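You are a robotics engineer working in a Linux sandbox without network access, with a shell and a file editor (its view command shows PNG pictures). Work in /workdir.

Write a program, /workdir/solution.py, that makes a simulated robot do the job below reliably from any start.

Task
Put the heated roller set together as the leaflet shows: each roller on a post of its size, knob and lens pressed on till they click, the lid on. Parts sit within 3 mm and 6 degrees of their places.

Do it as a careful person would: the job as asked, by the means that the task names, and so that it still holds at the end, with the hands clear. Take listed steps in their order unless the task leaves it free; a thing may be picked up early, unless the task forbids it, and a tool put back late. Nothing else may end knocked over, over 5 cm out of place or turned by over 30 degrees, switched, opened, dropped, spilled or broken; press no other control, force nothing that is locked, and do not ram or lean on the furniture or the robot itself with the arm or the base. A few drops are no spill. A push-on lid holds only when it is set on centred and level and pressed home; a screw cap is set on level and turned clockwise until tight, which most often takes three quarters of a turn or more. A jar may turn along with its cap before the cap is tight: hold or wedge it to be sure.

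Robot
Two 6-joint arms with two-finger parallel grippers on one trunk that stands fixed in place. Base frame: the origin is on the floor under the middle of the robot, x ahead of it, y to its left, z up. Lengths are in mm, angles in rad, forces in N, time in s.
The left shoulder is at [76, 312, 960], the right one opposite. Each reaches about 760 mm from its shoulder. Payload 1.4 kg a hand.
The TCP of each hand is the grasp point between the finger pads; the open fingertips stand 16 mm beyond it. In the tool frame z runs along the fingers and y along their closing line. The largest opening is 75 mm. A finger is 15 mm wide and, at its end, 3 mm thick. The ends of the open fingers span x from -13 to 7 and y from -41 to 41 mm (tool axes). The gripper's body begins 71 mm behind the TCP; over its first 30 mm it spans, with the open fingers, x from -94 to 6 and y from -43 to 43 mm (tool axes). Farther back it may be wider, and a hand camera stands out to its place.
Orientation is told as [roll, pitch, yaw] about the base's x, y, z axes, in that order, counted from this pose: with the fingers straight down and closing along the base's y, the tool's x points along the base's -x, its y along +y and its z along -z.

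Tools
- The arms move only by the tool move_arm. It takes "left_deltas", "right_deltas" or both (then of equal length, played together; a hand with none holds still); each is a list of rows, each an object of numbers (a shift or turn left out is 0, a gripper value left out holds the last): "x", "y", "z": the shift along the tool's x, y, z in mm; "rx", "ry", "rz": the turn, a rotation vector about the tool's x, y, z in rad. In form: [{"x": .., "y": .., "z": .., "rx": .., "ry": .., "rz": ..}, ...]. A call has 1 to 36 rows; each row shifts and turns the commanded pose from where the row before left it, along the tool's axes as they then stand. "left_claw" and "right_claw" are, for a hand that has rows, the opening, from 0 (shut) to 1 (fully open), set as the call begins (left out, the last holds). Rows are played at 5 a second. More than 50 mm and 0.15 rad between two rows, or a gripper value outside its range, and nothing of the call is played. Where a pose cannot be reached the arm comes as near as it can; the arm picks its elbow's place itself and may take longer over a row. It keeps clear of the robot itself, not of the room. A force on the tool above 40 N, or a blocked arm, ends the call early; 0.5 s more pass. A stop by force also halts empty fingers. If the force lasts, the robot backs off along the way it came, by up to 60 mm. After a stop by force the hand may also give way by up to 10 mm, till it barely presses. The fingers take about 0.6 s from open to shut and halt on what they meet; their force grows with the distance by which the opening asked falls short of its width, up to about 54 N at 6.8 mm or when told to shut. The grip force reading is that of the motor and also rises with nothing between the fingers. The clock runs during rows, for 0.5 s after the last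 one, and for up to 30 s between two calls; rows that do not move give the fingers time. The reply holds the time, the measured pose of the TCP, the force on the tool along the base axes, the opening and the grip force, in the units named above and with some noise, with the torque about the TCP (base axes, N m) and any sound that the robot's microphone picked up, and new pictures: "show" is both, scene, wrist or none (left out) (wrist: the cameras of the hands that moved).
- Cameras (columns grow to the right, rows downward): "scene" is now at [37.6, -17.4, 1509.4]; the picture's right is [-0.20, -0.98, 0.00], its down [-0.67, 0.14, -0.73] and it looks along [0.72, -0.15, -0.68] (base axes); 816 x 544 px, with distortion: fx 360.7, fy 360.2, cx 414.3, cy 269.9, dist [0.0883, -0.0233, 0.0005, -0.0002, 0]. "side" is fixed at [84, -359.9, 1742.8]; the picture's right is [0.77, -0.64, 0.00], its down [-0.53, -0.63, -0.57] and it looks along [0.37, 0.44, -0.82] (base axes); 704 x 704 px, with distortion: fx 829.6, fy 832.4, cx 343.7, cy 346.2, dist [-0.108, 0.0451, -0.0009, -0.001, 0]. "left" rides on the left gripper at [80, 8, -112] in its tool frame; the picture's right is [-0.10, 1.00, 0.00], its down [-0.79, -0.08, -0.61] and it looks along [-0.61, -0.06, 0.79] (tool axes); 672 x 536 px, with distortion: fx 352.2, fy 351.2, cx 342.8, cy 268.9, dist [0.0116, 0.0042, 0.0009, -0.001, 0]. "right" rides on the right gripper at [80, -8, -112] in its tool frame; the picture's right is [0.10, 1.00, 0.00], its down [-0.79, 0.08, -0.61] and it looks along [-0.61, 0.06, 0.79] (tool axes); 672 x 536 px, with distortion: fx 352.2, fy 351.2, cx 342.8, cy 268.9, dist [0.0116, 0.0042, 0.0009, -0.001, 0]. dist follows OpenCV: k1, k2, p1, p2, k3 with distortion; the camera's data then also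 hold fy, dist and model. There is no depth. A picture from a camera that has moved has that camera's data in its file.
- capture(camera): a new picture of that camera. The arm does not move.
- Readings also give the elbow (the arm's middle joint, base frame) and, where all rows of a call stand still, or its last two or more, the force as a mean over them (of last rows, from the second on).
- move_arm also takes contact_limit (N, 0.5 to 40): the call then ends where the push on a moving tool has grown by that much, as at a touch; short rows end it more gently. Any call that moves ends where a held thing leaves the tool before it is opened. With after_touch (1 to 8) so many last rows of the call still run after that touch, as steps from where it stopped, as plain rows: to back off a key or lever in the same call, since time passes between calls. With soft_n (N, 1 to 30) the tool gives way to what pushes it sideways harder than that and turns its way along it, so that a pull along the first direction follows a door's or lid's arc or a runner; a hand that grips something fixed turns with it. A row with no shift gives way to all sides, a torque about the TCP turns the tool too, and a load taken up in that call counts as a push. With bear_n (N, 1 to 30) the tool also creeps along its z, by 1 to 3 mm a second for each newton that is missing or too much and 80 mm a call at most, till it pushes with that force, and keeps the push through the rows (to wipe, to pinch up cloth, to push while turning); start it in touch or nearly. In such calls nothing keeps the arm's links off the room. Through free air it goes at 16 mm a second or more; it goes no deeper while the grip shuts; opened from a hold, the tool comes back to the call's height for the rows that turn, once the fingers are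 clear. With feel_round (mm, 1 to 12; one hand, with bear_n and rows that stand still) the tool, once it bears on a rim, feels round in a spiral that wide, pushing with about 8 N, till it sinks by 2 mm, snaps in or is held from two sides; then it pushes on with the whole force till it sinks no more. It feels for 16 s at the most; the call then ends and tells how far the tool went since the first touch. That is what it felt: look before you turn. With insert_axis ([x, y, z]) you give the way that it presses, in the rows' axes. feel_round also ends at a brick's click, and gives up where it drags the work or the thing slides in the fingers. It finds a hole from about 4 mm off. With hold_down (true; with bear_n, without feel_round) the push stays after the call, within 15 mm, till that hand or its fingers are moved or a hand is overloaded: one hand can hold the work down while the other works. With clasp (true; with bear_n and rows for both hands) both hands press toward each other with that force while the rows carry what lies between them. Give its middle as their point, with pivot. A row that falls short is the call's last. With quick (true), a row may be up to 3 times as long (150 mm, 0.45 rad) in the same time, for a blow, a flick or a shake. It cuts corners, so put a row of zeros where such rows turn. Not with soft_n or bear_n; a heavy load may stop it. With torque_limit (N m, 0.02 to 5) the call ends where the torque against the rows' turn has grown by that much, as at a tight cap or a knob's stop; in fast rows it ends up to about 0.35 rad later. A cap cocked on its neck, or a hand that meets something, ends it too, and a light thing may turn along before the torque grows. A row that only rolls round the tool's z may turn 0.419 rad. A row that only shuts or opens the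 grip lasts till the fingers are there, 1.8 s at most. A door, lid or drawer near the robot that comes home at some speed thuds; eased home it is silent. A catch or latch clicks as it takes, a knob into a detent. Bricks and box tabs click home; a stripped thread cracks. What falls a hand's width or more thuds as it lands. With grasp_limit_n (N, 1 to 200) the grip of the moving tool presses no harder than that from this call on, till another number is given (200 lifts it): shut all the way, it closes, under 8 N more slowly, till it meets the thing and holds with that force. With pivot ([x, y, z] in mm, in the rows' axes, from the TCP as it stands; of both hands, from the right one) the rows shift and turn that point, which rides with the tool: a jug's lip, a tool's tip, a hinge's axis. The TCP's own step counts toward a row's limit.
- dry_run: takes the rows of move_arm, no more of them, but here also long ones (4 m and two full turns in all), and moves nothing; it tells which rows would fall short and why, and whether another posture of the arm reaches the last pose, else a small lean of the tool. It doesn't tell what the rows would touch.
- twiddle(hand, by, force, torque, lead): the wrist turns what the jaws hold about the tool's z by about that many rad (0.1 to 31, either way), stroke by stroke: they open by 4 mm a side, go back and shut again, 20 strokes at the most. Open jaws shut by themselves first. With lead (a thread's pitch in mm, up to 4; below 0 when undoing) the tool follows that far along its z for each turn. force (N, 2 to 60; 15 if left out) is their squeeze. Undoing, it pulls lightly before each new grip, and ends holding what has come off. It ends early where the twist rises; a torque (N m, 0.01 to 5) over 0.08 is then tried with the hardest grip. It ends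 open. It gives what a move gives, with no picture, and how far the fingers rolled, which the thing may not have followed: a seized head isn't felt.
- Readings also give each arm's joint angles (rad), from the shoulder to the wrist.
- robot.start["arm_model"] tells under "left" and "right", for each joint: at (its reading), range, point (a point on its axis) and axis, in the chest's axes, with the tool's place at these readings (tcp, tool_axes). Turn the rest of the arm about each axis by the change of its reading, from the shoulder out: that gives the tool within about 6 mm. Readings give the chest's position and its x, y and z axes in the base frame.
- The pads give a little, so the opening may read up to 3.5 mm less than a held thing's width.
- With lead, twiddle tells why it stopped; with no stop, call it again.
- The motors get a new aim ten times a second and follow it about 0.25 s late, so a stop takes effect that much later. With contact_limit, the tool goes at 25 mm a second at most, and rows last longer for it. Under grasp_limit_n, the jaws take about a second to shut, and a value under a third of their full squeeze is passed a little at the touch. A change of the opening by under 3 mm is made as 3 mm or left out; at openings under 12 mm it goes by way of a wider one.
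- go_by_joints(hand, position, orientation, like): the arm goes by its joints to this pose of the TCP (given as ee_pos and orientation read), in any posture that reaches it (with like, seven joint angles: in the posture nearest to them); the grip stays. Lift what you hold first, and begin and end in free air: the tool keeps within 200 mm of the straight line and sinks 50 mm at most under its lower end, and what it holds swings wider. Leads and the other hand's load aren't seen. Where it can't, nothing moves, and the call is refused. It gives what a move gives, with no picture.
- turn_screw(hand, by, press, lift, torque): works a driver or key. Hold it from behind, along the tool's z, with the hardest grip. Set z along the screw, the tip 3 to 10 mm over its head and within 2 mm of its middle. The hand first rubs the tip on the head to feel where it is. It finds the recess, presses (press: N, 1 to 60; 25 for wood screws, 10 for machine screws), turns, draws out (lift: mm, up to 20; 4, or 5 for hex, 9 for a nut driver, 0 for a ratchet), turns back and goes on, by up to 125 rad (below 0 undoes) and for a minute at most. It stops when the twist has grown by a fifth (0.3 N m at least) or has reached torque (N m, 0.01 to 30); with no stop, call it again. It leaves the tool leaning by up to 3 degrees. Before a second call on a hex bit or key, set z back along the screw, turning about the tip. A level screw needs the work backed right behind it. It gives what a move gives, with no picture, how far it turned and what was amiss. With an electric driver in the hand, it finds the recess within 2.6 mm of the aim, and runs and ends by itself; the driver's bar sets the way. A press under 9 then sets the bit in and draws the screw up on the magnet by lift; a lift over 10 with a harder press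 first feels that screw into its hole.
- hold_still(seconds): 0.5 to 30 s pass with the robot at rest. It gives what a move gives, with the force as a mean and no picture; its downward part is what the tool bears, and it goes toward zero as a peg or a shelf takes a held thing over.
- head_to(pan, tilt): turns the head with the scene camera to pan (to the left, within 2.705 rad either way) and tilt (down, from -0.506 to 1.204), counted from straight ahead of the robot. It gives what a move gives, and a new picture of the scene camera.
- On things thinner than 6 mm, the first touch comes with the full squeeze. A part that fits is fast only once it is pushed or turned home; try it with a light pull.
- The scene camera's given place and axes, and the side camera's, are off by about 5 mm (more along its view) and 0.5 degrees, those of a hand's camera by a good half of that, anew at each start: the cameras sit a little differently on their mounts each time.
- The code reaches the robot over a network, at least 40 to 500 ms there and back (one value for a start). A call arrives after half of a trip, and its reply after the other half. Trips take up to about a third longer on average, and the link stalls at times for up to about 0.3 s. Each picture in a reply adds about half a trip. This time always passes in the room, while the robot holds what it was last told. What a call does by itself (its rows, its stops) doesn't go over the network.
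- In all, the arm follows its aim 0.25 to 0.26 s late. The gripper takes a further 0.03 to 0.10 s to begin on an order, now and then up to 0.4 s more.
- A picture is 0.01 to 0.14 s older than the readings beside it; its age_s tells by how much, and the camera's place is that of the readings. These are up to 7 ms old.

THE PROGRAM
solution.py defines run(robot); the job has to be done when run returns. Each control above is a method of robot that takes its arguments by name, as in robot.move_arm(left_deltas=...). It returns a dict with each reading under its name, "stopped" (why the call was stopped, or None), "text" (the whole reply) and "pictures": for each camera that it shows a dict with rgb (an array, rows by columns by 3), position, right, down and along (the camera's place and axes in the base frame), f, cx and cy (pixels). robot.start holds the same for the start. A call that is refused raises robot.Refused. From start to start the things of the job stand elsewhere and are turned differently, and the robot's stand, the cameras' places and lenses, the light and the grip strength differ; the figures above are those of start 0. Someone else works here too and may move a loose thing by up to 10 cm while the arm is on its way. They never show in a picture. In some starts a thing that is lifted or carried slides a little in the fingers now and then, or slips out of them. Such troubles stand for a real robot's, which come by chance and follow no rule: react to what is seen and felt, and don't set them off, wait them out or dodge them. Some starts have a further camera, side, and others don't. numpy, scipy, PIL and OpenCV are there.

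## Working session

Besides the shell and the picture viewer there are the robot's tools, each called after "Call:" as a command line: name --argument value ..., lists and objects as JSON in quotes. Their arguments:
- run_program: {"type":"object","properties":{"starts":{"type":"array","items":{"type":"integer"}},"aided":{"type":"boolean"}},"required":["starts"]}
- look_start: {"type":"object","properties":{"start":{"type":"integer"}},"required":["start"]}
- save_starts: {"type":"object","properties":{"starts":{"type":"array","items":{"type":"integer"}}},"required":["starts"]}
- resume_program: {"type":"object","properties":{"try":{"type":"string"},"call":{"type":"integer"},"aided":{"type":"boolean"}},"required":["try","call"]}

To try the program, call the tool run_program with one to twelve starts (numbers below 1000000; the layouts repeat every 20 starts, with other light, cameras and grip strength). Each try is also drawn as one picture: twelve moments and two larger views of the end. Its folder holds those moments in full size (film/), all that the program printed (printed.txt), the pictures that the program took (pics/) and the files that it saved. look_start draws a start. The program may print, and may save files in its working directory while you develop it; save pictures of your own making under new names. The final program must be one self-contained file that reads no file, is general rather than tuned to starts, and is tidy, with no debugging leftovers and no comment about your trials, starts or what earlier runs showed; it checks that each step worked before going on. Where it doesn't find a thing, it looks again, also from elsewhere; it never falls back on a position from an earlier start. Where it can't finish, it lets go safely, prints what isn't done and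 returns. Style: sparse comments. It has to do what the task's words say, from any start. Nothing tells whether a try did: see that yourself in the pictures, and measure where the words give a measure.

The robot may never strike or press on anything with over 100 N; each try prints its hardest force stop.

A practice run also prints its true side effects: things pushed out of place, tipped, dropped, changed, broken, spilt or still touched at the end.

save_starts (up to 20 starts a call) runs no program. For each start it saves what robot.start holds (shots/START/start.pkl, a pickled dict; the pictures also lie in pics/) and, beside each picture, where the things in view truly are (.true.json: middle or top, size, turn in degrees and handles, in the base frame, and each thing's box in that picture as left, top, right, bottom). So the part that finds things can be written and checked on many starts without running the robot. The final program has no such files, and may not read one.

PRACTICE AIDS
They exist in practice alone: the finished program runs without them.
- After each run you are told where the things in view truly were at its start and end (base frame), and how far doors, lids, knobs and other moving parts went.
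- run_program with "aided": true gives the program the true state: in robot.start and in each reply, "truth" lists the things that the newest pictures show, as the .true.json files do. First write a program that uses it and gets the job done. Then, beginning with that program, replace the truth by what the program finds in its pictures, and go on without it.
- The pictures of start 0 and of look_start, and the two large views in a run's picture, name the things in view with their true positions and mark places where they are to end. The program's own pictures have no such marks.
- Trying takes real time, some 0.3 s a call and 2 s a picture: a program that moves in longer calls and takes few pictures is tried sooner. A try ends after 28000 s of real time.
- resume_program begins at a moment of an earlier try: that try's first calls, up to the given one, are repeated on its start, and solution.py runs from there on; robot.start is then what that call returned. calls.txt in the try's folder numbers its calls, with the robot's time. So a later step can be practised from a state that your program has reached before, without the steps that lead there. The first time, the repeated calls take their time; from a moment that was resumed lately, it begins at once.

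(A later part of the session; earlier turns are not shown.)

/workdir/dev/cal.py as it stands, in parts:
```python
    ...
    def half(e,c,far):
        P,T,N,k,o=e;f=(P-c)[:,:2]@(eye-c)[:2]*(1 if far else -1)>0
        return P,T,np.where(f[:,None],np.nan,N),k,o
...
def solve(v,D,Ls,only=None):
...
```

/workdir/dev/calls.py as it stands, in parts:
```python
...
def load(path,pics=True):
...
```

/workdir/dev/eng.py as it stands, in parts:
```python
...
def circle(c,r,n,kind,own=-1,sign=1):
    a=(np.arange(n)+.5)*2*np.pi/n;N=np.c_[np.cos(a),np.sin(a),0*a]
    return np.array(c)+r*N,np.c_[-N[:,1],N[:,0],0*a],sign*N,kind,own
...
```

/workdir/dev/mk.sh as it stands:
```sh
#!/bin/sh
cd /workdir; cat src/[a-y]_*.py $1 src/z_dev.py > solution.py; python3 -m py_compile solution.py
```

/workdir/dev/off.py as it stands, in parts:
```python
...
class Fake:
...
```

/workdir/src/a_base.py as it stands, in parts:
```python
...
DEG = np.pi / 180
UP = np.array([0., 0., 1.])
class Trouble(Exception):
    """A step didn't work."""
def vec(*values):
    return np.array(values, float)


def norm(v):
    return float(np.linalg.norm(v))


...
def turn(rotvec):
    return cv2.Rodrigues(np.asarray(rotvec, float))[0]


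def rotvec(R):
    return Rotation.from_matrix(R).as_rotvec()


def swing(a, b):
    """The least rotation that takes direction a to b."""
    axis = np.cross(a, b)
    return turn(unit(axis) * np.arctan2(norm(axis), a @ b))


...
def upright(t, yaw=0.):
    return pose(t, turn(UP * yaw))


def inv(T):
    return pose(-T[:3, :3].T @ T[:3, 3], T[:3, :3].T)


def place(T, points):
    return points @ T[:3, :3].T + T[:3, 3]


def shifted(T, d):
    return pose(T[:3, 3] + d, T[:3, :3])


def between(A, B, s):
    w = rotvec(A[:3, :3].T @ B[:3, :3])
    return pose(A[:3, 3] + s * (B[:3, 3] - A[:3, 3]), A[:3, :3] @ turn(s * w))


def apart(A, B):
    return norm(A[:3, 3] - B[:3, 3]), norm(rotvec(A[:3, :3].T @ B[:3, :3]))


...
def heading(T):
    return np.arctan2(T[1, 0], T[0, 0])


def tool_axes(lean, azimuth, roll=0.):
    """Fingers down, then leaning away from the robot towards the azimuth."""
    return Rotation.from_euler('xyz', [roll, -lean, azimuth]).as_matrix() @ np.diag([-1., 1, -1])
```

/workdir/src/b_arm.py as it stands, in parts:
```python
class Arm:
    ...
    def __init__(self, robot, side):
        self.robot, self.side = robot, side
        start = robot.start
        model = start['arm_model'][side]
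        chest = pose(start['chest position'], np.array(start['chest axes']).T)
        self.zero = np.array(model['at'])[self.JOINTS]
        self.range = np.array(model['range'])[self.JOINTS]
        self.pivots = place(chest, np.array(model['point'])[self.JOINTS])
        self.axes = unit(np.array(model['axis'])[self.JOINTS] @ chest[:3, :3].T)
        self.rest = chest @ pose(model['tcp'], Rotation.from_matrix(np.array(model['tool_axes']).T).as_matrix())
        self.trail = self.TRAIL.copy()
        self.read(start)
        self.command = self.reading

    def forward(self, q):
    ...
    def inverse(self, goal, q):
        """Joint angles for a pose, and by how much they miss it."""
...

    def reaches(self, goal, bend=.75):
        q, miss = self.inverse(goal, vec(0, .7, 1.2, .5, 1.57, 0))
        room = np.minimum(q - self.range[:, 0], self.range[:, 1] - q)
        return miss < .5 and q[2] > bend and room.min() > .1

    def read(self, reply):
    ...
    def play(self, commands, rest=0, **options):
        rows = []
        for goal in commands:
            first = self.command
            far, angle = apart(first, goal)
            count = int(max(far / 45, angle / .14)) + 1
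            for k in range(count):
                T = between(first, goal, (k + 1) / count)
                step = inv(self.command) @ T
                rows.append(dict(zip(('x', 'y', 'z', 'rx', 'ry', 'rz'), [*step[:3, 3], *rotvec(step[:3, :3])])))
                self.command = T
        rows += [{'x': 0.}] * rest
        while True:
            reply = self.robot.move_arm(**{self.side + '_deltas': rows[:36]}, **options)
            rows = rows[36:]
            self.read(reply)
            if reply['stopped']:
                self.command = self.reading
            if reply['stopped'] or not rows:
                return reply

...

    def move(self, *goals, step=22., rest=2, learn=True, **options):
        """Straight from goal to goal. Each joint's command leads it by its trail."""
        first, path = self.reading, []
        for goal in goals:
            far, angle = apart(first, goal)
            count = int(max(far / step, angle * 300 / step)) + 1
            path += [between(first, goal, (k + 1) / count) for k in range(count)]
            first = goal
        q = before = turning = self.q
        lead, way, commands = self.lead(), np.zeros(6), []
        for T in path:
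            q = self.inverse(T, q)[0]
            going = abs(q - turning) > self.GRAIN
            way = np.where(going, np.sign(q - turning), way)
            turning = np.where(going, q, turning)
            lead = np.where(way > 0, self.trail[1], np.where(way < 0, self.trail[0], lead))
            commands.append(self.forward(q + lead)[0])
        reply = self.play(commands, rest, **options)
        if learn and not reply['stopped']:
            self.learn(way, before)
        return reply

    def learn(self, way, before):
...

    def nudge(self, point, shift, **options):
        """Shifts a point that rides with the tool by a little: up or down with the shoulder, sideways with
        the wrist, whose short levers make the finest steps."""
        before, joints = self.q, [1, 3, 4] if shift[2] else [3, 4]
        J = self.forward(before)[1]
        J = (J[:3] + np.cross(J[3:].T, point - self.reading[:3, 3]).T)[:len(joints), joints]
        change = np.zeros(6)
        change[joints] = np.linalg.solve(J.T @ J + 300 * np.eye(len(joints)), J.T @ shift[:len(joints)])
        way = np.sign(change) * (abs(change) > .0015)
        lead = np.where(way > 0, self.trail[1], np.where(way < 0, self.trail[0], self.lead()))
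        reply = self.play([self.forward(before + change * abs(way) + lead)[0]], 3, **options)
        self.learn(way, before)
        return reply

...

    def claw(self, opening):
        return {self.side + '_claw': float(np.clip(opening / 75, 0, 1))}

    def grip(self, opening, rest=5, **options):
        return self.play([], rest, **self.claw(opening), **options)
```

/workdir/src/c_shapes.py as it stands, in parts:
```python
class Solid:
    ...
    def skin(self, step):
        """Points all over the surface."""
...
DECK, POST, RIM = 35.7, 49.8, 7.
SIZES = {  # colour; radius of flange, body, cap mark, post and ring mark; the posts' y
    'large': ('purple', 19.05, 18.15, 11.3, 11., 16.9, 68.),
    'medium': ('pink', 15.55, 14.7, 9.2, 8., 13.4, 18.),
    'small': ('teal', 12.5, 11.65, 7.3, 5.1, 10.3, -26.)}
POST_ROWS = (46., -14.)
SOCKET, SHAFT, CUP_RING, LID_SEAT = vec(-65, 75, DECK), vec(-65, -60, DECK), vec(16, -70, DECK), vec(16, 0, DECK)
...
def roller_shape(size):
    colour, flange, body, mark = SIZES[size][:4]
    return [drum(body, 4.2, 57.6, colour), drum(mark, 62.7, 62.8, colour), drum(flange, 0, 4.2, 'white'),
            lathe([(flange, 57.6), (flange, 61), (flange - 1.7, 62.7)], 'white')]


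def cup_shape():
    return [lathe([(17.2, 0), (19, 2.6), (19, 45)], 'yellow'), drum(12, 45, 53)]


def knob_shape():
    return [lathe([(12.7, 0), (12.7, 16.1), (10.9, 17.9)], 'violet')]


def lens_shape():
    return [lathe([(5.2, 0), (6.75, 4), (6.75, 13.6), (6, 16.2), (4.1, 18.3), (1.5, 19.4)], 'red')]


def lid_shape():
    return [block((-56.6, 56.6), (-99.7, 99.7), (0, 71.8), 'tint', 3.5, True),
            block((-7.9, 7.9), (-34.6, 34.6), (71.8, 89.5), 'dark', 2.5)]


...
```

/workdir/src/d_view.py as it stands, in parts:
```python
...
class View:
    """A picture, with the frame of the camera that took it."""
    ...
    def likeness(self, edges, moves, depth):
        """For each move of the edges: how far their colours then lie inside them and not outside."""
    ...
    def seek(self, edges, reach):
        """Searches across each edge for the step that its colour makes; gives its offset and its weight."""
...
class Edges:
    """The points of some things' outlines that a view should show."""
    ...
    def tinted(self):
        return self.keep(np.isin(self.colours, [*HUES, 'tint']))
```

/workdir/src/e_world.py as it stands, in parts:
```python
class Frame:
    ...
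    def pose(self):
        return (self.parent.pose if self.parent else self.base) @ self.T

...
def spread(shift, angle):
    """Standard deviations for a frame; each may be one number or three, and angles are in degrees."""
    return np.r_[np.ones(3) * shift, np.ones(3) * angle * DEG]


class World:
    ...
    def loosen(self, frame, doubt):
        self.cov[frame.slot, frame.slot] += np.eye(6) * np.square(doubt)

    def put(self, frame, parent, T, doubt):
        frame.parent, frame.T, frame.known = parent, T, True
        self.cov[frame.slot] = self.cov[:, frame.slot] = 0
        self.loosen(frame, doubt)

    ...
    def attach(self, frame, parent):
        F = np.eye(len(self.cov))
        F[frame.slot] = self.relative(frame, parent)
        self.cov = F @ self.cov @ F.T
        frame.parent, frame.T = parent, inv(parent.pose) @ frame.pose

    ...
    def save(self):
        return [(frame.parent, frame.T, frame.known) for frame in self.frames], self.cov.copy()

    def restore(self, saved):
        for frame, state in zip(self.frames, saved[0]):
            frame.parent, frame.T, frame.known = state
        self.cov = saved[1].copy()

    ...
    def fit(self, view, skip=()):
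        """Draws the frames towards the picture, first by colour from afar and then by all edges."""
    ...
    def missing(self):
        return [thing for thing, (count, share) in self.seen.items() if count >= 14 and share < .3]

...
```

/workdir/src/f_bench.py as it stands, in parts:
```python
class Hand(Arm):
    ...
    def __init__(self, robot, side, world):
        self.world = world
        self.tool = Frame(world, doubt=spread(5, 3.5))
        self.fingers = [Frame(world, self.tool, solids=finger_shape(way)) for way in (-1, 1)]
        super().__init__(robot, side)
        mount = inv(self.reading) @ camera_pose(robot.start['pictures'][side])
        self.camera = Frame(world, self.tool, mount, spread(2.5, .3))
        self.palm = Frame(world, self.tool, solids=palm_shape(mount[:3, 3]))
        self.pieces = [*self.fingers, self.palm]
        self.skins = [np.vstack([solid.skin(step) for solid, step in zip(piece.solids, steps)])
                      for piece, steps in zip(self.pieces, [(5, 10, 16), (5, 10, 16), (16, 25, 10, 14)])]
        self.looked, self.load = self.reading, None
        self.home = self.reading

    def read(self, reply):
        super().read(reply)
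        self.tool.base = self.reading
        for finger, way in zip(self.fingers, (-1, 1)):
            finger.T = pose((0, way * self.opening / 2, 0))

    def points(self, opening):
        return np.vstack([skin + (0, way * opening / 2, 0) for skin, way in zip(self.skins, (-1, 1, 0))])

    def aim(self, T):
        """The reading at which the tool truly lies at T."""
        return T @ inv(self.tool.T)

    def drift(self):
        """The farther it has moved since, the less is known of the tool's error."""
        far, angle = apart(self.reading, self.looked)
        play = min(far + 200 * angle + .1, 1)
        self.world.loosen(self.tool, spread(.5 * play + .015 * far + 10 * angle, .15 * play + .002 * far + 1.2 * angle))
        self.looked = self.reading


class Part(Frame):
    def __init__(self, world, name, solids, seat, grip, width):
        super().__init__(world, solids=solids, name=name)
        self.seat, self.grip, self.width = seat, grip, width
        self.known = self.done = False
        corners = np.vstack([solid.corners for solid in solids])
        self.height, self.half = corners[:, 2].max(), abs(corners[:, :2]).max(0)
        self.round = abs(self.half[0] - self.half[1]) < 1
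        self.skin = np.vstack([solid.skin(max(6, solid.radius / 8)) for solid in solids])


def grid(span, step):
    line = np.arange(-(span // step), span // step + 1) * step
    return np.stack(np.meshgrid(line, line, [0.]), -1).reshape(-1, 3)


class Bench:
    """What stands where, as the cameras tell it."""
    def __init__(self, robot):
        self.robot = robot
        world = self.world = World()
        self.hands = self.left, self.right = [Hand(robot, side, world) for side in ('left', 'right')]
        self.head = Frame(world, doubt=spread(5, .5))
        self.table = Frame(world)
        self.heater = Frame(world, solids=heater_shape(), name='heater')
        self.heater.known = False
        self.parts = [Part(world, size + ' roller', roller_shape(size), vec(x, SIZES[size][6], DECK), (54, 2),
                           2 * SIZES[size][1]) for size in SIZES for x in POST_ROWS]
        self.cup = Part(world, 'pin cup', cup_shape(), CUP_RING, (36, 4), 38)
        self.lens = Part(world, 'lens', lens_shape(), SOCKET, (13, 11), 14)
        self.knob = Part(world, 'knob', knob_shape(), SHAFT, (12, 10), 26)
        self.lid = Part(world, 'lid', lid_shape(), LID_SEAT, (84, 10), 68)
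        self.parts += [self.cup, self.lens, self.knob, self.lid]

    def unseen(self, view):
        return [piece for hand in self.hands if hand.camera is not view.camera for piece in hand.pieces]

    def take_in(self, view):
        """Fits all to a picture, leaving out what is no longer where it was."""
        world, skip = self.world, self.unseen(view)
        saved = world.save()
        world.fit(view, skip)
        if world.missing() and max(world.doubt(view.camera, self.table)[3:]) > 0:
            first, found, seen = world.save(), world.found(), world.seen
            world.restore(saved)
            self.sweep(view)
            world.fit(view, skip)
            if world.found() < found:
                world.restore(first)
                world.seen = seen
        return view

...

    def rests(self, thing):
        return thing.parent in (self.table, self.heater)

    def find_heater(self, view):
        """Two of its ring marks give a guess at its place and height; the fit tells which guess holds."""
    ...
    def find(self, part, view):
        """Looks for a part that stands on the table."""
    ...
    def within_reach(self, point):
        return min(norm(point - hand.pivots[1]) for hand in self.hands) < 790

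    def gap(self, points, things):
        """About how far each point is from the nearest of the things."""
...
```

```bash
cd /workdir; cp -r src dev/src_old; python3 - <<'E'
import re
s=open('src/b_arm.py').read()
s=s.replace("""        self.trail = self.TRAIL.copy()
""","""        self.trail = self.TRAIL.copy()
        self.heard = ''
""")
s=s.replace("""            self.read(reply)
            if reply['stopped']:
                self.command""","""            self.read(reply)
            self.heard += str(reply.get('heard', ''))
            if reply['stopped']:
                self.command""")
s=s.replace("def move(self, *goals, step=22., rest=2, learn=True, **options):","def move(self, *goals, step=22., learn=True, **options):")
s=s.replace("""        reply = self.play(commands, rest, **options)
        if learn and not reply['stopped']:
            self.learn(way, before)
        return reply
""","""        if self.play(commands, 2, **options)['stopped']:
            raise Trouble(f'the {self.side} arm was stopped')
        if learn:
            self.learn(way, before)
""")
a=s.index("    def nudge("); b=s.index("    def claw(")
s=s[:a]+'''    def nudge(self, point, shift, twist=None):
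        """Shifts a point that rides with the tool by a little: up or down with the shoulder, sideways with
        the wrist, whose short levers make the finest steps. A twist is about the vertical."""
        before, J = self.q, self.forward(self.q)[1]
        J = np.vstack([J[:3] + np.cross(J[3:].T, point - self.reading[:3, 3]).T, 100 * J[5]])
        rows, joints = [0, 1], [3, 4]
        for row, joint, wanted in ((2, 1, shift[2]), (3, 5, twist is not None)):
            if wanted:
                rows, joints = rows + [row], joints + [joint]
        J, change = J[np.ix_(rows, joints)], np.zeros(6)
        change[joints] = np.linalg.solve(J.T @ J + 300 * np.eye(len(rows)), J.T @ np.r_[shift, 100 * (twist or 0)][rows])
        way = np.sign(change) * (abs(change) > .0015)
        lead = np.where(way > 0, self.trail[1], np.where(way < 0, self.trail[0], self.lead()))
        self.play([self.forward(before + change * abs(way) + lead)[0]], 2)
        self.learn(way, before)

    def bear(self, force):
        """Sets the commands so far below where the arm stands that it pushes down with this force."""
        lead = -self.forward(self.q)[1][2] * force / 1000 / self.STIFFNESS
        goal = self.forward(self.q + lead + self.trail.mean(0))[0]
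        count = int(apart(self.command, goal)[0] / 8) + 1
        self.play([between(self.command, goal, (k + 1) / count) for k in range(count)], 2)

'''+s[b:]
s=s.replace("""    def grip(self, opening, rest=5, **options):
        return self.play([], rest, **self.claw(opening), **options)""","""    def grip(self, opening):
        self.play([], 6, **self.claw(opening))""")
s=s.replace("""    def reaches(self, goal, bend=.75):
        q, miss = self.inverse(goal, vec(0, .7, 1.2, .5, 1.57, 0))
        room = np.minimum(q - self.range[:, 0], self.range[:, 1] - q)
        return miss < .5 and q[2] > bend and room.min() > .1
""","""    def reaches(self, goal):
        \"\"\"With the elbow still bent and no joint near its end.\"\"\"
        q, miss = self.inverse(goal, vec(0, .7, 1.2, .5, 1.57, 0))
        room = np.minimum(q - self.range[:, 0], self.range[:, 1] - q)
        return miss < .5 and q[2] > .7 and room.min() > .1

    def bearing(self, point):
        return np.arctan2(*(point - self.pivots[1])[1::-1])
""")
open('src/b_arm.py','w').write(s)

s=open('src/a_base.py').read()
s=s.replace('''def tool_axes(''','''def half_turn(angle):
    """The angle, brought within a quarter turn of zero by half turns."""
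    return (angle + np.pi / 2) % np.pi - np.pi / 2


def tool_axes(''')
open('src/a_base.py','w').write(s)

s=open('src/f_bench.py').read()
s=s.replace("""        self.looked, self.load = self.reading, None
        self.home = self.reading
""","""        self.looked, self.load = self.reading, None
        self.outward = np.sign(self.pivots[1][1])
        self.home = pose(self.pivots[1] * (1, 1, 0) + (210, 50 * self.outward, 1010), tool_axes(10 * DEG, 0))
""")
s=s.replace("""    def points(self, opening):""","""    def play(self, *arguments, **options):
        reply = super().play(*arguments, **options)
        if self.load and not self.grips(self.load):
            part, self.load = self.load, None
            self.world.attach(part, None)
            part.known = False
            raise Trouble(f'the {part.name} has slipped out')
        return reply

    def grips(self, part):
        return part.width - 5.5 < self.opening < part.width + 3

    def points(self, opening):""")
a=s.index("class Part(");b=s.index("def grid(")
s=s[:a]+'''class Part(Frame):
    """grip: the height on the part, and how far along the pads it lies. stops: the heights over its seat at
    which it is lined up."""

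    def __init__(self, world, name, solids, seat, width, grip, stops, clicks=False):
        super().__init__(world, solids=solids, name=name)
        self.seat, self.width, self.grip, self.stops, self.clicks = seat, width, grip, stops, clicks
        self.known = self.done = False
        self.tries = 0
        corners = np.vstack([solid.corners for solid in solids])
        self.height, self.half = corners[:, 2].max(), abs(corners[:, :2]).max(0)
        self.round = abs(self.half[0] - self.half[1]) < 1
        self.wide = min(width + 22, 75)
        self.skin = np.vstack([solid.skin(max(6, solid.radius / 8)) for solid in solids])


'''+s[b:]
a=s.index("        self.parts = [Part(");b=s.index("    def unseen(")
s=s[:a]+'''        self.parts = [Part(world, size + ' roller', roller_shape(size), vec(x, SIZES[size][6], DECK),
                           2 * SIZES[size][1], (54, 2), [POST + 5]) for size in SIZES for x in POST_ROWS]
        self.parts += [Part(world, 'pin cup', cup_shape(), CUP_RING, 38, (38, 6), [14]),
                       Part(world, 'lens', lens_shape(), SOCKET, 13.5, (13, 12), [11], True),
                       Part(world, 'knob', knob_shape(), SHAFT, 25.5, (12, 10), [15], True),
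                       Part(world, 'lid', lid_shape(), LID_SEAT, 69, (84, 10), [72, RIM + 6])]
        self.random = np.random.default_rng(0)

'''+s[b:]
a=s.index("    def take_in(");b=s.index("    def rests(")
s=s[:a]+'''    def take_in(self, view, guess=None):
        """Fits all to a picture. Where that fails, it tries what else may have happened and keeps the better."""
        world, skip = self.world, self.unseen(view)
        start = world.save()
        world.fit(view, skip)
        doubts = [(self.turn_camera, lambda: any(self.rests(thing) for thing in world.missing())),
                  (self.slide_loads, lambda: any(hand.load in world.seen for hand in self.hands)),
                  (self.move_heater, lambda: self.heater in world.missing()),
                  (guess, lambda: guess)]
        for change, wanted in doubts:
            if wanted():
                first, found, seen = world.save(), world.found(), world.seen
                world.restore(start)
                change(view)
                changed = world.save()
                world.fit(view, skip)
                if world.found() > found * 1.02 + 5:
                    print('     took', change.__name__, round(found), round(world.found()))  #dev
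                    start = changed
                else:
                    world.restore(first)
                    world.seen = seen
        gone, seen = world.missing(), world.seen
        if gone:
            world.restore(start)
            world.fit(view, skip + gone)
            world.seen = {**seen, **world.seen}

    def scatter(self, view, things, T, doubt):
        """The move, in the axes T, that lays the things' colours best on the picture."""
        edges = Edges(view, things, [thing for thing in self.world.things() if thing not in things], 9).tinted()
        best = np.eye(4)
        for scale, depth in ((2.5, 5), (.6, 3), (.2, 2)) * (len(edges.points) > 5):
            steps = self.random.uniform(-scale, scale, (1200, 6)) * doubt
            moves = np.tile(np.eye(4), (len(steps), 1, 1))
            moves[1:, :3, 3], moves[1:, :3, :3] = steps[1:, :3], Rotation.from_rotvec(steps[1:, 3:]).as_matrix()
            best = best @ moves[view.likeness(edges, T @ best @ moves @ inv(T), depth).argmax()]
        return best

    def turn_camera(self, view):
        frame = view.camera.parent or view.camera
        things = [thing for thing in self.world.things() if self.rests(thing)]
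        doubt = np.sqrt(np.diag(self.world.cov)[frame.slot]) + spread(1.5, .5)
        frame.T = frame.T @ inv(self.scatter(view, things, frame.pose, doubt))

    def slide_loads(self, view):
        for hand in self.hands:
            if hand.load:
                pads = pose(UP * hand.load.grip[1])
                move = self.scatter(view, [hand.load], hand.tool.pose @ pads, spread((5, 0, 5), (0, 6, 0)))
                hand.load.T = pads @ move @ inv(pads) @ hand.load.T
                self.world.loosen(hand.load, spread(2, 3))

    def move_heater(self, view):
        things = [thing for thing in self.world.things() if self.heater in (thing, thing.parent)]
        self.heater.T = self.heater.T @ self.scatter(view, things, self.heater.pose, spread((20, 20, 0), UP * 4))
        self.world.loosen(self.heater, spread((5, 5, 0), UP * 3))

'''+s[b:]
open('src/f_bench.py','w').write(s)

s=open('src/e_world.py').read()
s=s.replace("frame.parent, frame.T = parent, inv(parent.pose) @ frame.pose","frame.parent, frame.T = parent, inv(parent.pose if parent else np.eye(4)) @ frame.pose")
open('src/e_world.py','w').write(s)
E
rm src/g_job.py
cat > src/g_moves.py <<'E'
class Mover(Bench):
    """Looking, and moving a hand without touching anything. Poses here are the true ones."""

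    def look(self, hand, guess=None):
        reply = hand.play([], 1, show='wrist')
        for each in self.hands:
            each.read(reply)
            each.drift()
        view = View(reply['pictures'][hand.side], hand.camera)
        if self.heater.known:
            self.take_in(view, guess)
            dev_look(self, hand, view, reply)  #dev
        return view

    def sees(self, thing):
        count, share = self.world.seen.get(thing, (0, 0))
        return count * share >= 6 and share >= .3

    def obstacles(self, but=None):
        return [thing for thing in self.world.things() if self.rests(thing) and thing is not but]

    def clearance(self, hand, T, opening, but=None):
        points = place(T, hand.points(opening))
        return min(self.gap(points, self.obstacles(but)).min(), points[:, 2].min() - self.table.at[2] + 3)

    def safe_height(self, hand, goal):
        """How high the tool has to pass on its way to the goal."""
        points = hand.points(hand.opening)
        if hand.load:
            points = np.vstack([points, place(hand.load.T, hand.load.skin)])
        first, height = hand.tool.pose, -np.inf
        boxes = [place(thing.pose, solid.corners) for thing in self.obstacles() for solid in thing.solids]
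        boxes = [(box.min(0) - 15, box.max(0) + 15) for box in boxes]
        for share in np.linspace(0, 1, int(apart(first, goal)[0] / 25) + 3):
            T = between(first, goal, share)
            cloud = place(T, points)
            for low, high in boxes:
                over = ((cloud[:, :2] > low[:2]) & (cloud[:, :2] < high[:2])).all(1)
                if over.any():
                    height = max(height, T[2, 3] + high[2] + 3 - cloud[over, 2].min())
        return height

    def travel(self, hand, goal, **options):
        """Up, across and down."""
        height = self.safe_height(hand, goal)
        ways = [shifted(T, UP * (height - T[2, 3])) for T in (hand.tool.pose, goal) if T[2, 3] < height - 1]
        hand.move(*[hand.aim(T) for T in (*ways, goal)], **options)

    def rise(self, hand, height):
        hand.move(shifted(hand.reading, UP * height), step=10)

    def other(self, hand):
        return self.hands[hand is self.left]

    def park(self, hand):
        if apart(hand.tool.pose, hand.home)[0] > 60:
            self.travel(hand, hand.home)

    def vantage(self, hand, point, distance, slope, aside=0.):
        """The tool's pose from which its camera sees the point, clear of the fingers; None if out of reach."""
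        azimuth = hand.bearing(point) + aside
        R = tool_axes(max(62 * DEG - slope, 0), azimuth)
        for far in distance + np.arange(0, 130, 20):
            eye = point - far * vec(np.cos(slope) * np.cos(azimuth), np.cos(slope) * np.sin(azimuth), -np.sin(slope))
            T = pose(eye - R @ hand.camera.T[:3, 3], R)
            if hand.reaches(hand.aim(T)) and self.clearance(hand, T, 75) > 25 and T[2, 3] > self.table.at[2] + 125:
                return T

    def lookouts(self, near=None):
        """Hands and poses to look from: first round a point, then all over the bench."""
        if near is not None:
            for slope, aside in ((45, 0), (35, 30), (35, -30)):
                for hand in sorted(self.hands, key=lambda hand: norm(hand.pivots[1] - near)):
                    T = self.vantage(hand, near, 300, slope * DEG, aside * DEG)
                    if T is not None:
                        yield hand, T
        for x, y, lean, azimuth in ((370, 130, 24, -12), (270, 130, 0, -12), (350, 400, 24, 20), (450, 130, 35, -25)):
            for hand in self.hands:
                yield hand, pose((x, y * hand.outward, 1010), tool_axes(lean * DEG, azimuth * DEG * hand.outward))

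    def visit(self, hand, T):
        self.park(self.other(hand))
        self.travel(hand, T, **hand.claw(75))
        return self.look(hand)

    def align(self, hand, eye, frame, goal, within, twist=None):
        """Nudges the hand till a frame that rides with it stands over the goal."""
        for left in range(7, -1, -1):
            miss, angle = (goal() - frame.at) * (1, 1, 0), twist and twist()
            far = max(norm(miss), 90 * abs(angle or 0))
            print('    align', -miss, round((angle or 0) / DEG, 1), frame.at[2] - goal()[2])  #dev
            if far < within * (1 if left > 3 else 1.6):
                return
            if left:
                hand.nudge(frame.at, miss * min(1, 8 / norm(miss)), angle)
                self.look(eye)
        raise Trouble(f'the {hand.side} hand could not be lined up')


LEANS = np.arange(16, 61, 4) * DEG


class Planner(Mover):
    """Chooses the hand for a part and how it leans. A part keeps its lean in the hand from start to end."""

    def hold(self, part, T, lean, azimuth):
        """The tool's pose with the pads round the part, which stands at T."""
        R = tool_axes(lean, azimuth if part.round else azimuth + half_turn(heading(T) - azimuth))
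        return pose(place(T, UP * part.grip[0]) - R[:, 2] * part.grip[1], R)

    def holds(self, hand, part, T, opening):
        """For each lean: what the best hold on the part at T costs, and its azimuth."""
        straight = hand.bearing(T[:3, 3])
        asides = vec(0, 10, -10, 20, -20, 30, -30, 45, -45, 60, -60) * DEG if part.round else [half_turn(heading(T) - straight)]
        table = np.full((len(LEANS), 2), np.inf)
        for row, lean in zip(table, LEANS):
            for aside in asides:
                goal = self.hold(part, T, lean, straight + aside)
                if abs(aside) >= row[0]:
                    break
                if not all(hand.reaches(hand.aim(shifted(goal, UP * z))) for z in (0, 60)):
                    if aside == 0:
                        break
                    continue
                room = self.clearance(hand, goal, opening, part)
                cost = abs(aside) + .6 * max(0, 5 - room)
                if room > 0 and cost < row[0]:
                    row[:] = cost, straight + aside
        table[:, 0] += 2 * (LEANS - 20 * DEG) ** 2
        return table

    def leg(self, here, there):
        """The cost, the lean and the two azimuths of the best way from one place to another."""
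        k = (here[:, 0] + there[:, 0]).argmin()
        return here[k, 0] + there[k, 0], LEANS[k], here[k, 1], there[k, 1]

    def spots(self, part, *hands):
        """Free places on the table, between those where things have stood; the handiest first."""
        hull = ConvexHull(self.footprints)
        points = grid(400, 15) + (*self.footprints.mean(0), self.table.at[2])
        points = points[(points[:, :2] @ hull.equations[:, :2].T + hull.equations[:, 2]).max(1) < -12]
        foot = part.skin[part.skin[:, 2] < 3] + UP * 10
        for point in sorted(points, key=lambda point: sum(norm(point - hand.pivots[1]) ** 2 for hand in hands)):
            T = upright(point, np.mean([hand.bearing(point) for hand in (hands[0], *hands)]))
            if self.gap(place(T, foot), self.obstacles(part)).min() > (35 if part.round else 15):
                yield T

    def plan(self, part):
        """The hand, its lean, its azimuths, and the spot if the part has to be passed on by way of the table."""
        seat = self.heater.pose @ pose(part.seat)
        here = {hand: self.holds(hand, part, part.pose, part.wide) for hand in self.hands}
        there = {hand: self.holds(hand, part, seat, min(part.width + 7, 75)) for hand in self.hands}
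        best = min(((*self.leg(here[hand], there[hand]), hand, None) for hand in self.hands), key=lambda way: way[0])
        taker = min(self.hands, key=lambda hand: there[hand][:, 0].min())
        giver, extra = min(self.hands, key=lambda hand: here[hand][:, 0].min()), 2.5
        if best[0] > there[taker][:, 0].min() + here[giver][:, 0].min() + extra:
            for spot in itertools.islice(self.spots(part, taker, giver), 0, 18, 3):
                first = self.leg(here[giver], self.holds(giver, part, spot, part.wide))
                cost = first[0] + self.leg(self.holds(taker, part, spot, part.wide), there[taker])[0] + extra
                if cost < best[0]:
                    best = cost, *first[1:], giver, spot
        if best[0] == np.inf:
            raise Trouble(f'no hand can take the {part.name} to its place')
        print('plan', part.name, best[4].side, round(best[0], 1), vec(*best[1:4]) / DEG, best[5] is not None and (best[5][:3, 3], round(heading(best[5]) / DEG)))  #dev
        return best[1:]


E
cat > src/h_job.py <<'E'
class Job(Planner):
    def survey(self):
        """Finds the heater and the parts, and lets each hand see how it truly lies."""
        for count, (hand, T) in enumerate(self.lookouts(), 1):
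            view = self.visit(hand, T)
            if self.heater.known or self.find_heater(view):
                for part in self.parts:
                    part.known or self.find(part, view)
                if count >= 2 and all(part.known for part in self.parts):
                    break
        if not self.heater.known:
            raise Trouble('the heater was not found')
        self.footprints = np.vstack([place(thing.pose, thing.solids[0].corners) for thing in self.obstacles()])[:, :2]
        print('found', [(part.name[:3], part.at.round().tolist()) for part in self.parts if part.known], self.heater.at)  #dev

    def search(self, part):
        near = part.at * (1, 1, 0) + UP * self.table.at[2]
        for hand, T in self.lookouts(near if self.within_reach(near) else None):
            if self.find(part, self.visit(hand, T)):
                return
        raise Trouble(f'the {part.name} was not found')

    def confirm(self, part, view, planned):
        """Makes sure that a part still stands where the plan has it."""
        if not self.sees(part):
            part.known = False
            self.find(part, view)
        if not part.known or apart(part.pose, planned)[0] > 15:
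            raise Trouble(f'the {part.name} is not where it was')

    def pick(self, hand, part, lean, azimuth):
        planned = part.pose
        goal = lambda z=0: shifted(self.hold(part, part.pose, lean, azimuth), UP * z)
        twist = None if part.round else lambda: half_turn(heading(part.pose) - np.arctan2(-hand.tool.pose[0, 1], hand.tool.pose[1, 1]))
        over = part.height - part.grip[0] + 24 - part.grip[1]
        self.park(self.other(hand))
        self.travel(hand, goal(over + 22), **hand.claw(part.wide))
        self.confirm(part, self.look(hand), planned)
        hand.move(hand.aim(goal(over)), step=10)
        self.confirm(part, self.look(hand), planned)
        self.align(hand, hand, hand.tool, lambda: goal(over)[:3, 3], (part.wide - part.width) / 2.5 - 1, twist)
        for _ in range(3):
            hand.move(hand.aim(goal()), step=8)
            self.confirm(part, self.look(hand), planned)
            print('    grasp miss', hand.tool.at - goal()[:3, 3])  #dev
            if apart(hand.tool.pose, goal())[0] < 2.5:
                break
        hand.grip(0)
        print('    opening', hand.opening)  #dev
        if not hand.grips(part):
            hand.grip(part.wide)
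            raise Trouble(f'the {part.name} is not in the grip')
        self.world.attach(part, hand.tool)
        self.world.loosen(part, spread(1, 1.5))
        hand.load = part
        self.rise(hand, 25)
        self.look(hand)

    def carry_pose(self, hand, T, azimuth):
        """The tool's pose at which its load stands upright at T."""
        part = hand.load
        R = swing(part.pose[:3, 2], UP) @ hand.tool.pose[:3, :3]
        R = turn(UP * (azimuth - np.arctan2(-R[0, 1], R[1, 1]))) @ R
        if not part.round:
            R = turn(UP * half_turn(heading(T) - heading(R @ part.T[:3, :3]))) @ R
        return pose(T[:3, 3] - R @ part.T[:3, 3], R)

    def lower(self, hand, where, azimuth, stops):
        """Brings the load over its place, lines it up at each stop and sets it down. Gives the hand that saw it."""
        part, eye = hand.load, hand
        at = lambda z: shifted(where(), UP * z)
        goal = lambda z: hand.aim(self.carry_pose(hand, at(z), azimuth))
        twist = None if part.round else lambda: half_turn(heading(where()) - heading(part.pose))
        self.travel(hand, self.carry_pose(hand, at(max([5, *stops]) + 16), azimuth))
        if stops and not part.round:
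            eye = self.other(hand)
            self.watch(eye, where()[:3, 3])
        self.look(eye)
        for z in stops:
            hand.move(goal(z + 1), step=8)
            self.look(eye)
            self.align(hand, eye, part, lambda: at(z)[:3, 3], 1.1, twist)
            hand.nudge(part.at, at(z - 9)[:3, 3] - part.at, twist and twist())
        hand.heard = ''
        hand.move(goal(-5), step=6, learn=False)
        hand.bear(5)
        self.look(eye)
        print('    down', part.at - at(0)[:3, 3], part.pose[:2, 2] * 57, hand.force)  #dev
        return eye

    def watch(self, eye, point):
        """The lid blinds the hand that holds it, so the other one looks on."""
        for aside in (10, 0, -10):
            T = self.vantage(eye, point + UP * 15, 380, 27 * DEG, aside * DEG * -eye.outward)
            if T is not None:
                return self.travel(eye, T, **eye.claw(75))
        raise Trouble('the heater cannot be watched')

    def press(self, hand):
        for force in (20, 26, 32):
            if 'snap' not in hand.heard:
                hand.bear(force)
                print('    press', force, hand.force, hand.heard)  #dev
        return 'snap' in hand.heard

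    def release(self, hand, parent):
        part = hand.load
        hand.bear(0)
        openings = np.linspace(part.wide, min(part.width + 7, 75), 4)
        hand.load = None
        hand.grip(next((o for o in openings if self.clearance(hand, hand.tool.pose, o, part) > 2), openings[-1]))
        self.world.attach(part, parent)
        self.world.loosen(part, spread(1, 1.5))
        self.rise(hand, 40)

    def seated(self, part):
        T = inv(self.heater.pose) @ part.pose
        off = T[:3, 3] - part.seat
        print('    seated?', off, T[:2, 2] * 57, round(half_turn(heading(T)) / DEG, 1), self.world.seen.get(part))  #dev
        centred = norm(off[:2]) < 4 if part.round else norm(off[:2]) < 2.2 and abs(half_turn(heading(T))) < 3 * DEG
        return centred and abs(off[2]) < 2.5 and T[2, 2] > np.cos(5 * DEG)

    def pass_on(self, hand, part, spot, azimuth):
        self.lower(hand, lambda: upright((*spot[:2, 3], self.table.at[2]), heading(spot)), azimuth, [])
        self.release(hand, self.table)
        self.world.put(part, self.table, inv(self.table.pose) @ upright((*part.at[:2], self.table.at[2]), heading(part.pose)),
                       spread((4, 4, .5), 0 if part.round else UP * 2))
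        self.look(hand)

    def fit_in(self, hand, part, azimuth):
        eye = self.lower(hand, lambda: self.heater.pose @ pose(part.seat), azimuth, part.stops)
        fast = not part.clicks or self.press(hand)
        self.release(hand, self.heater)
        self.world.loosen(self.heater, spread((.7, .7, 0), UP * .3))

        def dropped_home(view):
            self.world.put(part, self.heater, pose(part.seat), spread(1, 1.5))

        self.look(eye, dropped_home)
        part.done = self.seated(part) and self.sees(part) and fast

    def advance(self, part):
        """One step towards having the part in its place."""
        if not part.known:
            self.search(part)
        lean, here, there, hand, spot = self.plan(part)
        self.pick(hand, part, lean, here)
        if spot is None:
            self.fit_in(hand, part, there)
        else:
            self.pass_on(hand, part, spot, there)

    def free_hands(self):
        """Puts down what a hand still holds, and lifts the hands clear."""
        for hand in self.hands:
            if hand.load:
                part = hand.load
                for spot in itertools.islice(self.spots(part, hand), 1):
                    self.pass_on(hand, part, spot, heading(spot))
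            elif self.table.at[2] and self.clearance(hand, hand.tool.pose, hand.opening) < 15:
                self.rise(hand, 45)

    def assemble(self):
        self.survey()
        for part in self.parts:
            while not part.done:
                part.tries += 1
                if part.tries > 6:
                    raise Trouble(f'the {part.name} could not be put in its place')
                try:
                    self.advance(part)
                except Trouble as trouble:
                    print(f'Trying again: {trouble}.')
                    self.free_hands()


def run(robot):
    job = Job(robot)
    try:
        job.assemble()
    except (Trouble, robot.Refused) as trouble:
        print(f'Stopped: {trouble}.')
    try:
        job.free_hands()
        for hand in job.hands:
            job.park(hand)
    except (Trouble, robot.Refused) as trouble:
        print(f'The hands could not be cleared: {trouble}.')
    left = [part.name for part in job.parts if not part.done]
    print('Not done: ' + ', '.join(left) + '.' if left else 'The roller set is put together.')
E
cat > src/z_dev.py <<'E'




import pickle as _pk, time as _tm, traceback as _tb, builtins as _bi
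_out = open('log.txt', 'w')
def print(*a):
    _bi.print(*a, file=_out, flush=True)
    if not str(a[0]).startswith(('  ', 'plan', 'found')): _bi.print(*a)
class _Log:
    def __init__(s, robot):
        s._r = robot; s.start = robot.start; s.Refused = robot.Refused; s.calls = []; s.truth = {}
        s._f = open('calls.pkl', 'wb'); s._put(('start', {}, robot.start))
    def _put(s, x):
        r = dict(x[2]); pics = {}
        for k, p in r.get('pictures', {}).items():
            pics[k] = dict(p, rgb=cv2.imencode('.png', p['rgb'])[1])
        r['pictures'] = pics; _pk.dump((x[0], x[1], r), s._f); s._f.flush()
    def __getattr__(s, n):
        def f(**k):
            r = getattr(s._r, n)(**k); s.calls.append(n); s._put((n, k, r)); s.last = r
            if r.get('stopped'): print('   #%d STOPPED' % len(s.calls), r['stopped'][:150])
            if r.get('heard'): print('   #%d heard' % len(s.calls), r['heard'])
            return r
        return f
_run = run
def run(robot):
    np.set_printoptions(precision=1, suppress=True, linewidth=200)
    t = _tm.time(); r = _Log(robot)
    try: _run(r)
    except Exception: print(_tb.format_exc())
    print('calls', len(r.calls), 'clock', r.last['clock'], 'real', round(_tm.time() - t), 'cpu', round(_tm.process_time()))


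def dev_look(B,H,v,reply):
    n=len(B.robot.calls);rgb=reply['pictures'][H.side if H else 'scene']['rgb']
    im=np.ascontiguousarray(rgb[:,:,::-1]);im=cv2.resize(im,None,fx=1.5,fy=1.5,interpolation=cv2.INTER_CUBIC)
    sk=B.unseen(v);e=Edges(v,[t for t in B.world.things() if t not in sk],sk)
    if len(e.points):
        o,s=v.seek(e,np.full(len(e.points),2.5))
        for u,oo,ss in zip(e.pixels,o,s):cv2.circle(im,tuple(((u+.5)*1.5-.5).round().astype(int).tolist()),1,(0,255,0) if ss>.1 and abs(oo)<1.2 else (0,0,255),-1)
    cv2.imwrite('o%03d.jpg'%n,im)
    F=B.world.frames
    with open('states.pkl','ab') as f:_pk.dump((n,H.side if H else 'scene',[(fr.name,fr.known,fr.pose,F.index(fr.parent) if fr.parent else -1,fr.T,fr.base) for fr in F],B.world.cov.astype('f4'),[h.load and F.index(h.load) for h in B.hands]),f)
    tr='';T=reply.get('truth') or []
    he=[t for t in T if 'heater' in t['name']]
    if he:B.robot.truth['h']=he[0]
    he=B.robot.truth.get('h')
    for h in B.hands:
        c=[t for t in T if h.load and h.load.name.split()[-1]==t['name'].split()[-1]]
        if c and he:
            p=place(inv(B.heater.pose)@h.load.pose,UP*h.load.height/2);p=place(upright(vec(*he['centre'][:2],748),half_turn((he['yaw']+90)*DEG)),p)
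            t=min(c,key=lambda t:norm(p-t['centre']));tr=f" | err {p-t['centre']} tilt {t['tilt']}/{np.arccos(min(1,h.load.pose[2,2]))/DEG:.1f}"
    print('    look #%d'%n,H.side[0] if H else 's',H.tool.T[:3,3] if H else '',rotvec(H.tool.T[:3,:3])/DEG if H else '',' '.join(f'{t.name[:3]}:{c}/{s:.1f}' for t,(c,s) in B.world.seen.items() if t.name)+tr)
E
dev/mk.sh; cat > dev/p1.py <<'E'
from off import *
dev_look=lambda *a:None
J=Job(Fake(pickle.load(open('/workdir/shots/0/start.pkl','rb'))));W=J.world
W.put(J.table,None,pose(UP*748),0);W.put(J.heater,J.table,pose((638,160,0)),0)
for p,xy in zip(J.parts,[(503,257),(503,187),(503,119),(503,55),(503,-45),(503,-103),(503,-197),(563,-200),(553,-140),(661,-110)]):W.put(p,J.table,pose((*xy,0)),0)
J.footprints=np.vstack([place(t.pose,t.solids[0].corners) for t in J.obstacles()])[:,:2]
print(J.left.pivots[1],J.left.home[:3,3])
for p in J.parts:
    for k in range(3):
        t=time.time();l,a,b,h,spot=J.plan(p);print('   t',round(time.time()-t,1))
        if spot is None:break
        W.put(p,J.table,inv(J.table.pose)@spot,0)
    if p is J.parts[-1]:
        for a in (10,0,-10):print(J.vantage(J.right,vec(654,160,799),380,27*DEG,a*DEG))
    W.put(p,J.heater,pose(p.seat),0)
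E
python3 dev/p1.py
```

```text
[ 76.6 311.6 960.3] [ 286.6  361.6 1010. ]
plan large roller left 0.7 [44.  -7.3 -7.8] False
   t 1.4
plan large roller left 0.2 [ 32.  -16.3  -8.7] False
   t 1.3
plan medium roller left 0.9 [ 44.  -24.3  -2.4] False
   t 1.4
plan medium roller left 0.3 [ 32.  -31.   -3.7] False
   t 1.7
plan small roller left 1.1 [ 48.  -39.9  -6.3] False
   t 1.5
plan small roller left 0.5 [ 36.  -44.2  -8. ] False
   t 1.3
plan pin cup left 1.5 [ 48. -50. -51.] False
   t 2.1
plan lens right 4.7 [24.  12.8 39.5] (array([510.2,  47. , 748. ]), -8)
   t 14.3
plan lens left 2.2 [ 16.  -31.4  -8.8] False
   t 4.5
plan knob right 2.0 [44.  19.7 39.6] False
   t 6.4
plan lid right 5.6 [ 44.    0.  -18.6] (array([540.2, -88. , 748. ]), -19)
   t 5.4
plan lid left 1.3 [ 44.  -18.6  -0. ] False
   t 1.4
[[ -0.5  -0.8   0.4 511.6]
 [ -0.6   0.7   0.4   6.7]
 [ -0.6   0.   -0.8 925.6]
 [  0.    0.    0.    1. ]]
[[ -0.6  -0.6   0.4 487.1]
 [ -0.5   0.8   0.4  33.8]
 [ -0.6  -0.   -0.8 925.6]
 [  0.    0.    0.    1. ]]
[[ -0.7  -0.5   0.5 467.8]
 [ -0.4   0.9   0.3  64.7]
 [ -0.6   0.   -0.8 925.6]
 [  0.    0.    0.    1. ]]
```

Call:
run_program --starts '[3,0]' --aided true

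```text
start 3: the program ran to its end; ended at 751 s after 353 calls; force stops 0; side effects: none; picture: runs/011_start3/film.png
truly, at the start (base frame, mm): large roller middle [503.0, 257.0, 779.0], turned 180.0 degrees; large roller middle [503.0, 187.0, 779.0], turned 180.0 degrees; medium roller middle [503.0, 119.0, 779.0], turned 180.0 degrees; medium roller middle [503.0, 55.0, 779.0], turned 180.0 degrees; small roller middle [503.0, -45.0, 779.0], turned 180.0 degrees; small roller middle [503.0, -103.0, 779.0], turned 180.0 degrees; pin cup middle [503.0, -197.0, 774.0], turned 180.0 degrees; roller lid middle [661.0, -110.0, 793.0], turned -90.0 degrees; heat knob middle [553.0, -140.0, 757.0], turned 180.0 degrees; lamp lens middle [563.0, -200.0, 758.0], turned 180.0 degrees; hair towel middle [576.0, 576.0, 763.0], its own corners [[556.0, 567.0, 745.0], [682.0, 479.0, 748.0], [667.0, 660.0, 745.0], [465.0, 712.0, 745.0]], 33% lying open
truly, at the end (base frame, mm): large roller middle [668.0, 224.0, 815.0], turned -174.0 degrees; large roller middle [608.0, 217.0, 815.0], turned -165.0 degrees; medium roller middle [613.0, 167.0, 815.0], turned -153.0 degrees; medium roller middle [673.0, 174.0, 815.0], turned -145.0 degrees; small roller middle [678.0, 131.0, 815.0], turned -140.0 degrees; small roller middle [618.0, 124.0, 815.0], turned -138.0 degrees; pin cup middle [653.0, 83.0, 810.0], turned -176.0 degrees; roller lid middle [661.0, -110.0, 793.0], turned -90.0 degrees; heat knob middle [553.0, -140.0, 757.0], turned 180.0 degrees; lamp lens middle [553.0, 219.0, 795.0], turned -120.0 degrees
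Trying again: the left hand could not be lined up.
Trying again: the lens is not where it was.
Stopped: the lens could not be put in its place.
Not done: lens, knob, lid.
calls 353 clock 751.2 real 1361 cpu 218

start 0: the program ran to its end; ended at 1401 s after 501 calls; force stops 0; side effects: none; picture: runs/011_start0/film.png
truly, at the start (base frame, mm): large roller middle [503.0, 257.0, 779.0], turned 180.0 degrees; large roller middle [503.0, 187.0, 779.0], turned 180.0 degrees; medium roller middle [503.0, 119.0, 779.0], turned 180.0 degrees; medium roller middle [503.0, 55.0, 779.0], turned 180.0 degrees; small roller middle [503.0, -45.0, 779.0], turned 180.0 degrees; small roller middle [503.0, -103.0, 779.0], turned 180.0 degrees; pin cup middle [503.0, -197.0, 774.0], turned 180.0 degrees; roller lid middle [661.0, -110.0, 793.0], turned -90.0 degrees; heat knob middle [553.0, -140.0, 757.0], turned 180.0 degrees; lamp lens middle [563.0, -200.0, 758.0], turned 180.0 degrees; hair towel middle [576.0, 576.0, 763.0], its own corners [[556.0, 567.0, 745.0], [682.0, 479.0, 748.0], [667.0, 660.0, 745.0], [465.0, 712.0, 745.0]], 33% lying open
truly, at the end (base frame, mm): large roller middle [684.0, 227.0, 815.0], turned -180.0 degrees; large roller middle [624.0, 228.0, 815.0], turned 180.0 degrees; medium roller middle [625.0, 177.0, 815.0], turned -160.0 degrees; medium roller middle [684.0, 177.0, 815.0], turned -151.0 degrees; small roller middle [684.0, 133.0, 815.0], turned -147.0 degrees; small roller middle [624.0, 134.0, 815.0], turned -145.0 degrees; pin cup middle [655.0, 89.0, 810.0], turned 177.0 degrees; roller lid middle [661.0, -110.0, 793.0], turned -90.0 degrees; heat knob middle [573.0, 100.0, 793.0], turned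 -165.0 degrees; lamp lens middle [574.0, 235.0, 794.0], turned -129.0 degrees; hair towel middle [576.0, 576.0, 763.0], its own corners [[556.0, 567.0, 745.0], [682.0, 479.0, 748.0], [667.0, 660.0, 745.0], [465.0, 712.0, 745.0]], 33% lying open
Trying again: the large roller is not where it was.
Trying again: the lens is not where it was.
Trying again: the lens is not where it was.
Trying again: the knob is not where it was.
Trying again: the knob was not found.
Trying again: the knob was not found.
Trying again: the knob was not found.
Trying again: the knob was not found.
Stopped: the knob could not be put in its place.
Not done: knob, lid.
calls 501 clock 1400.7 real 2038 cpu 274
```

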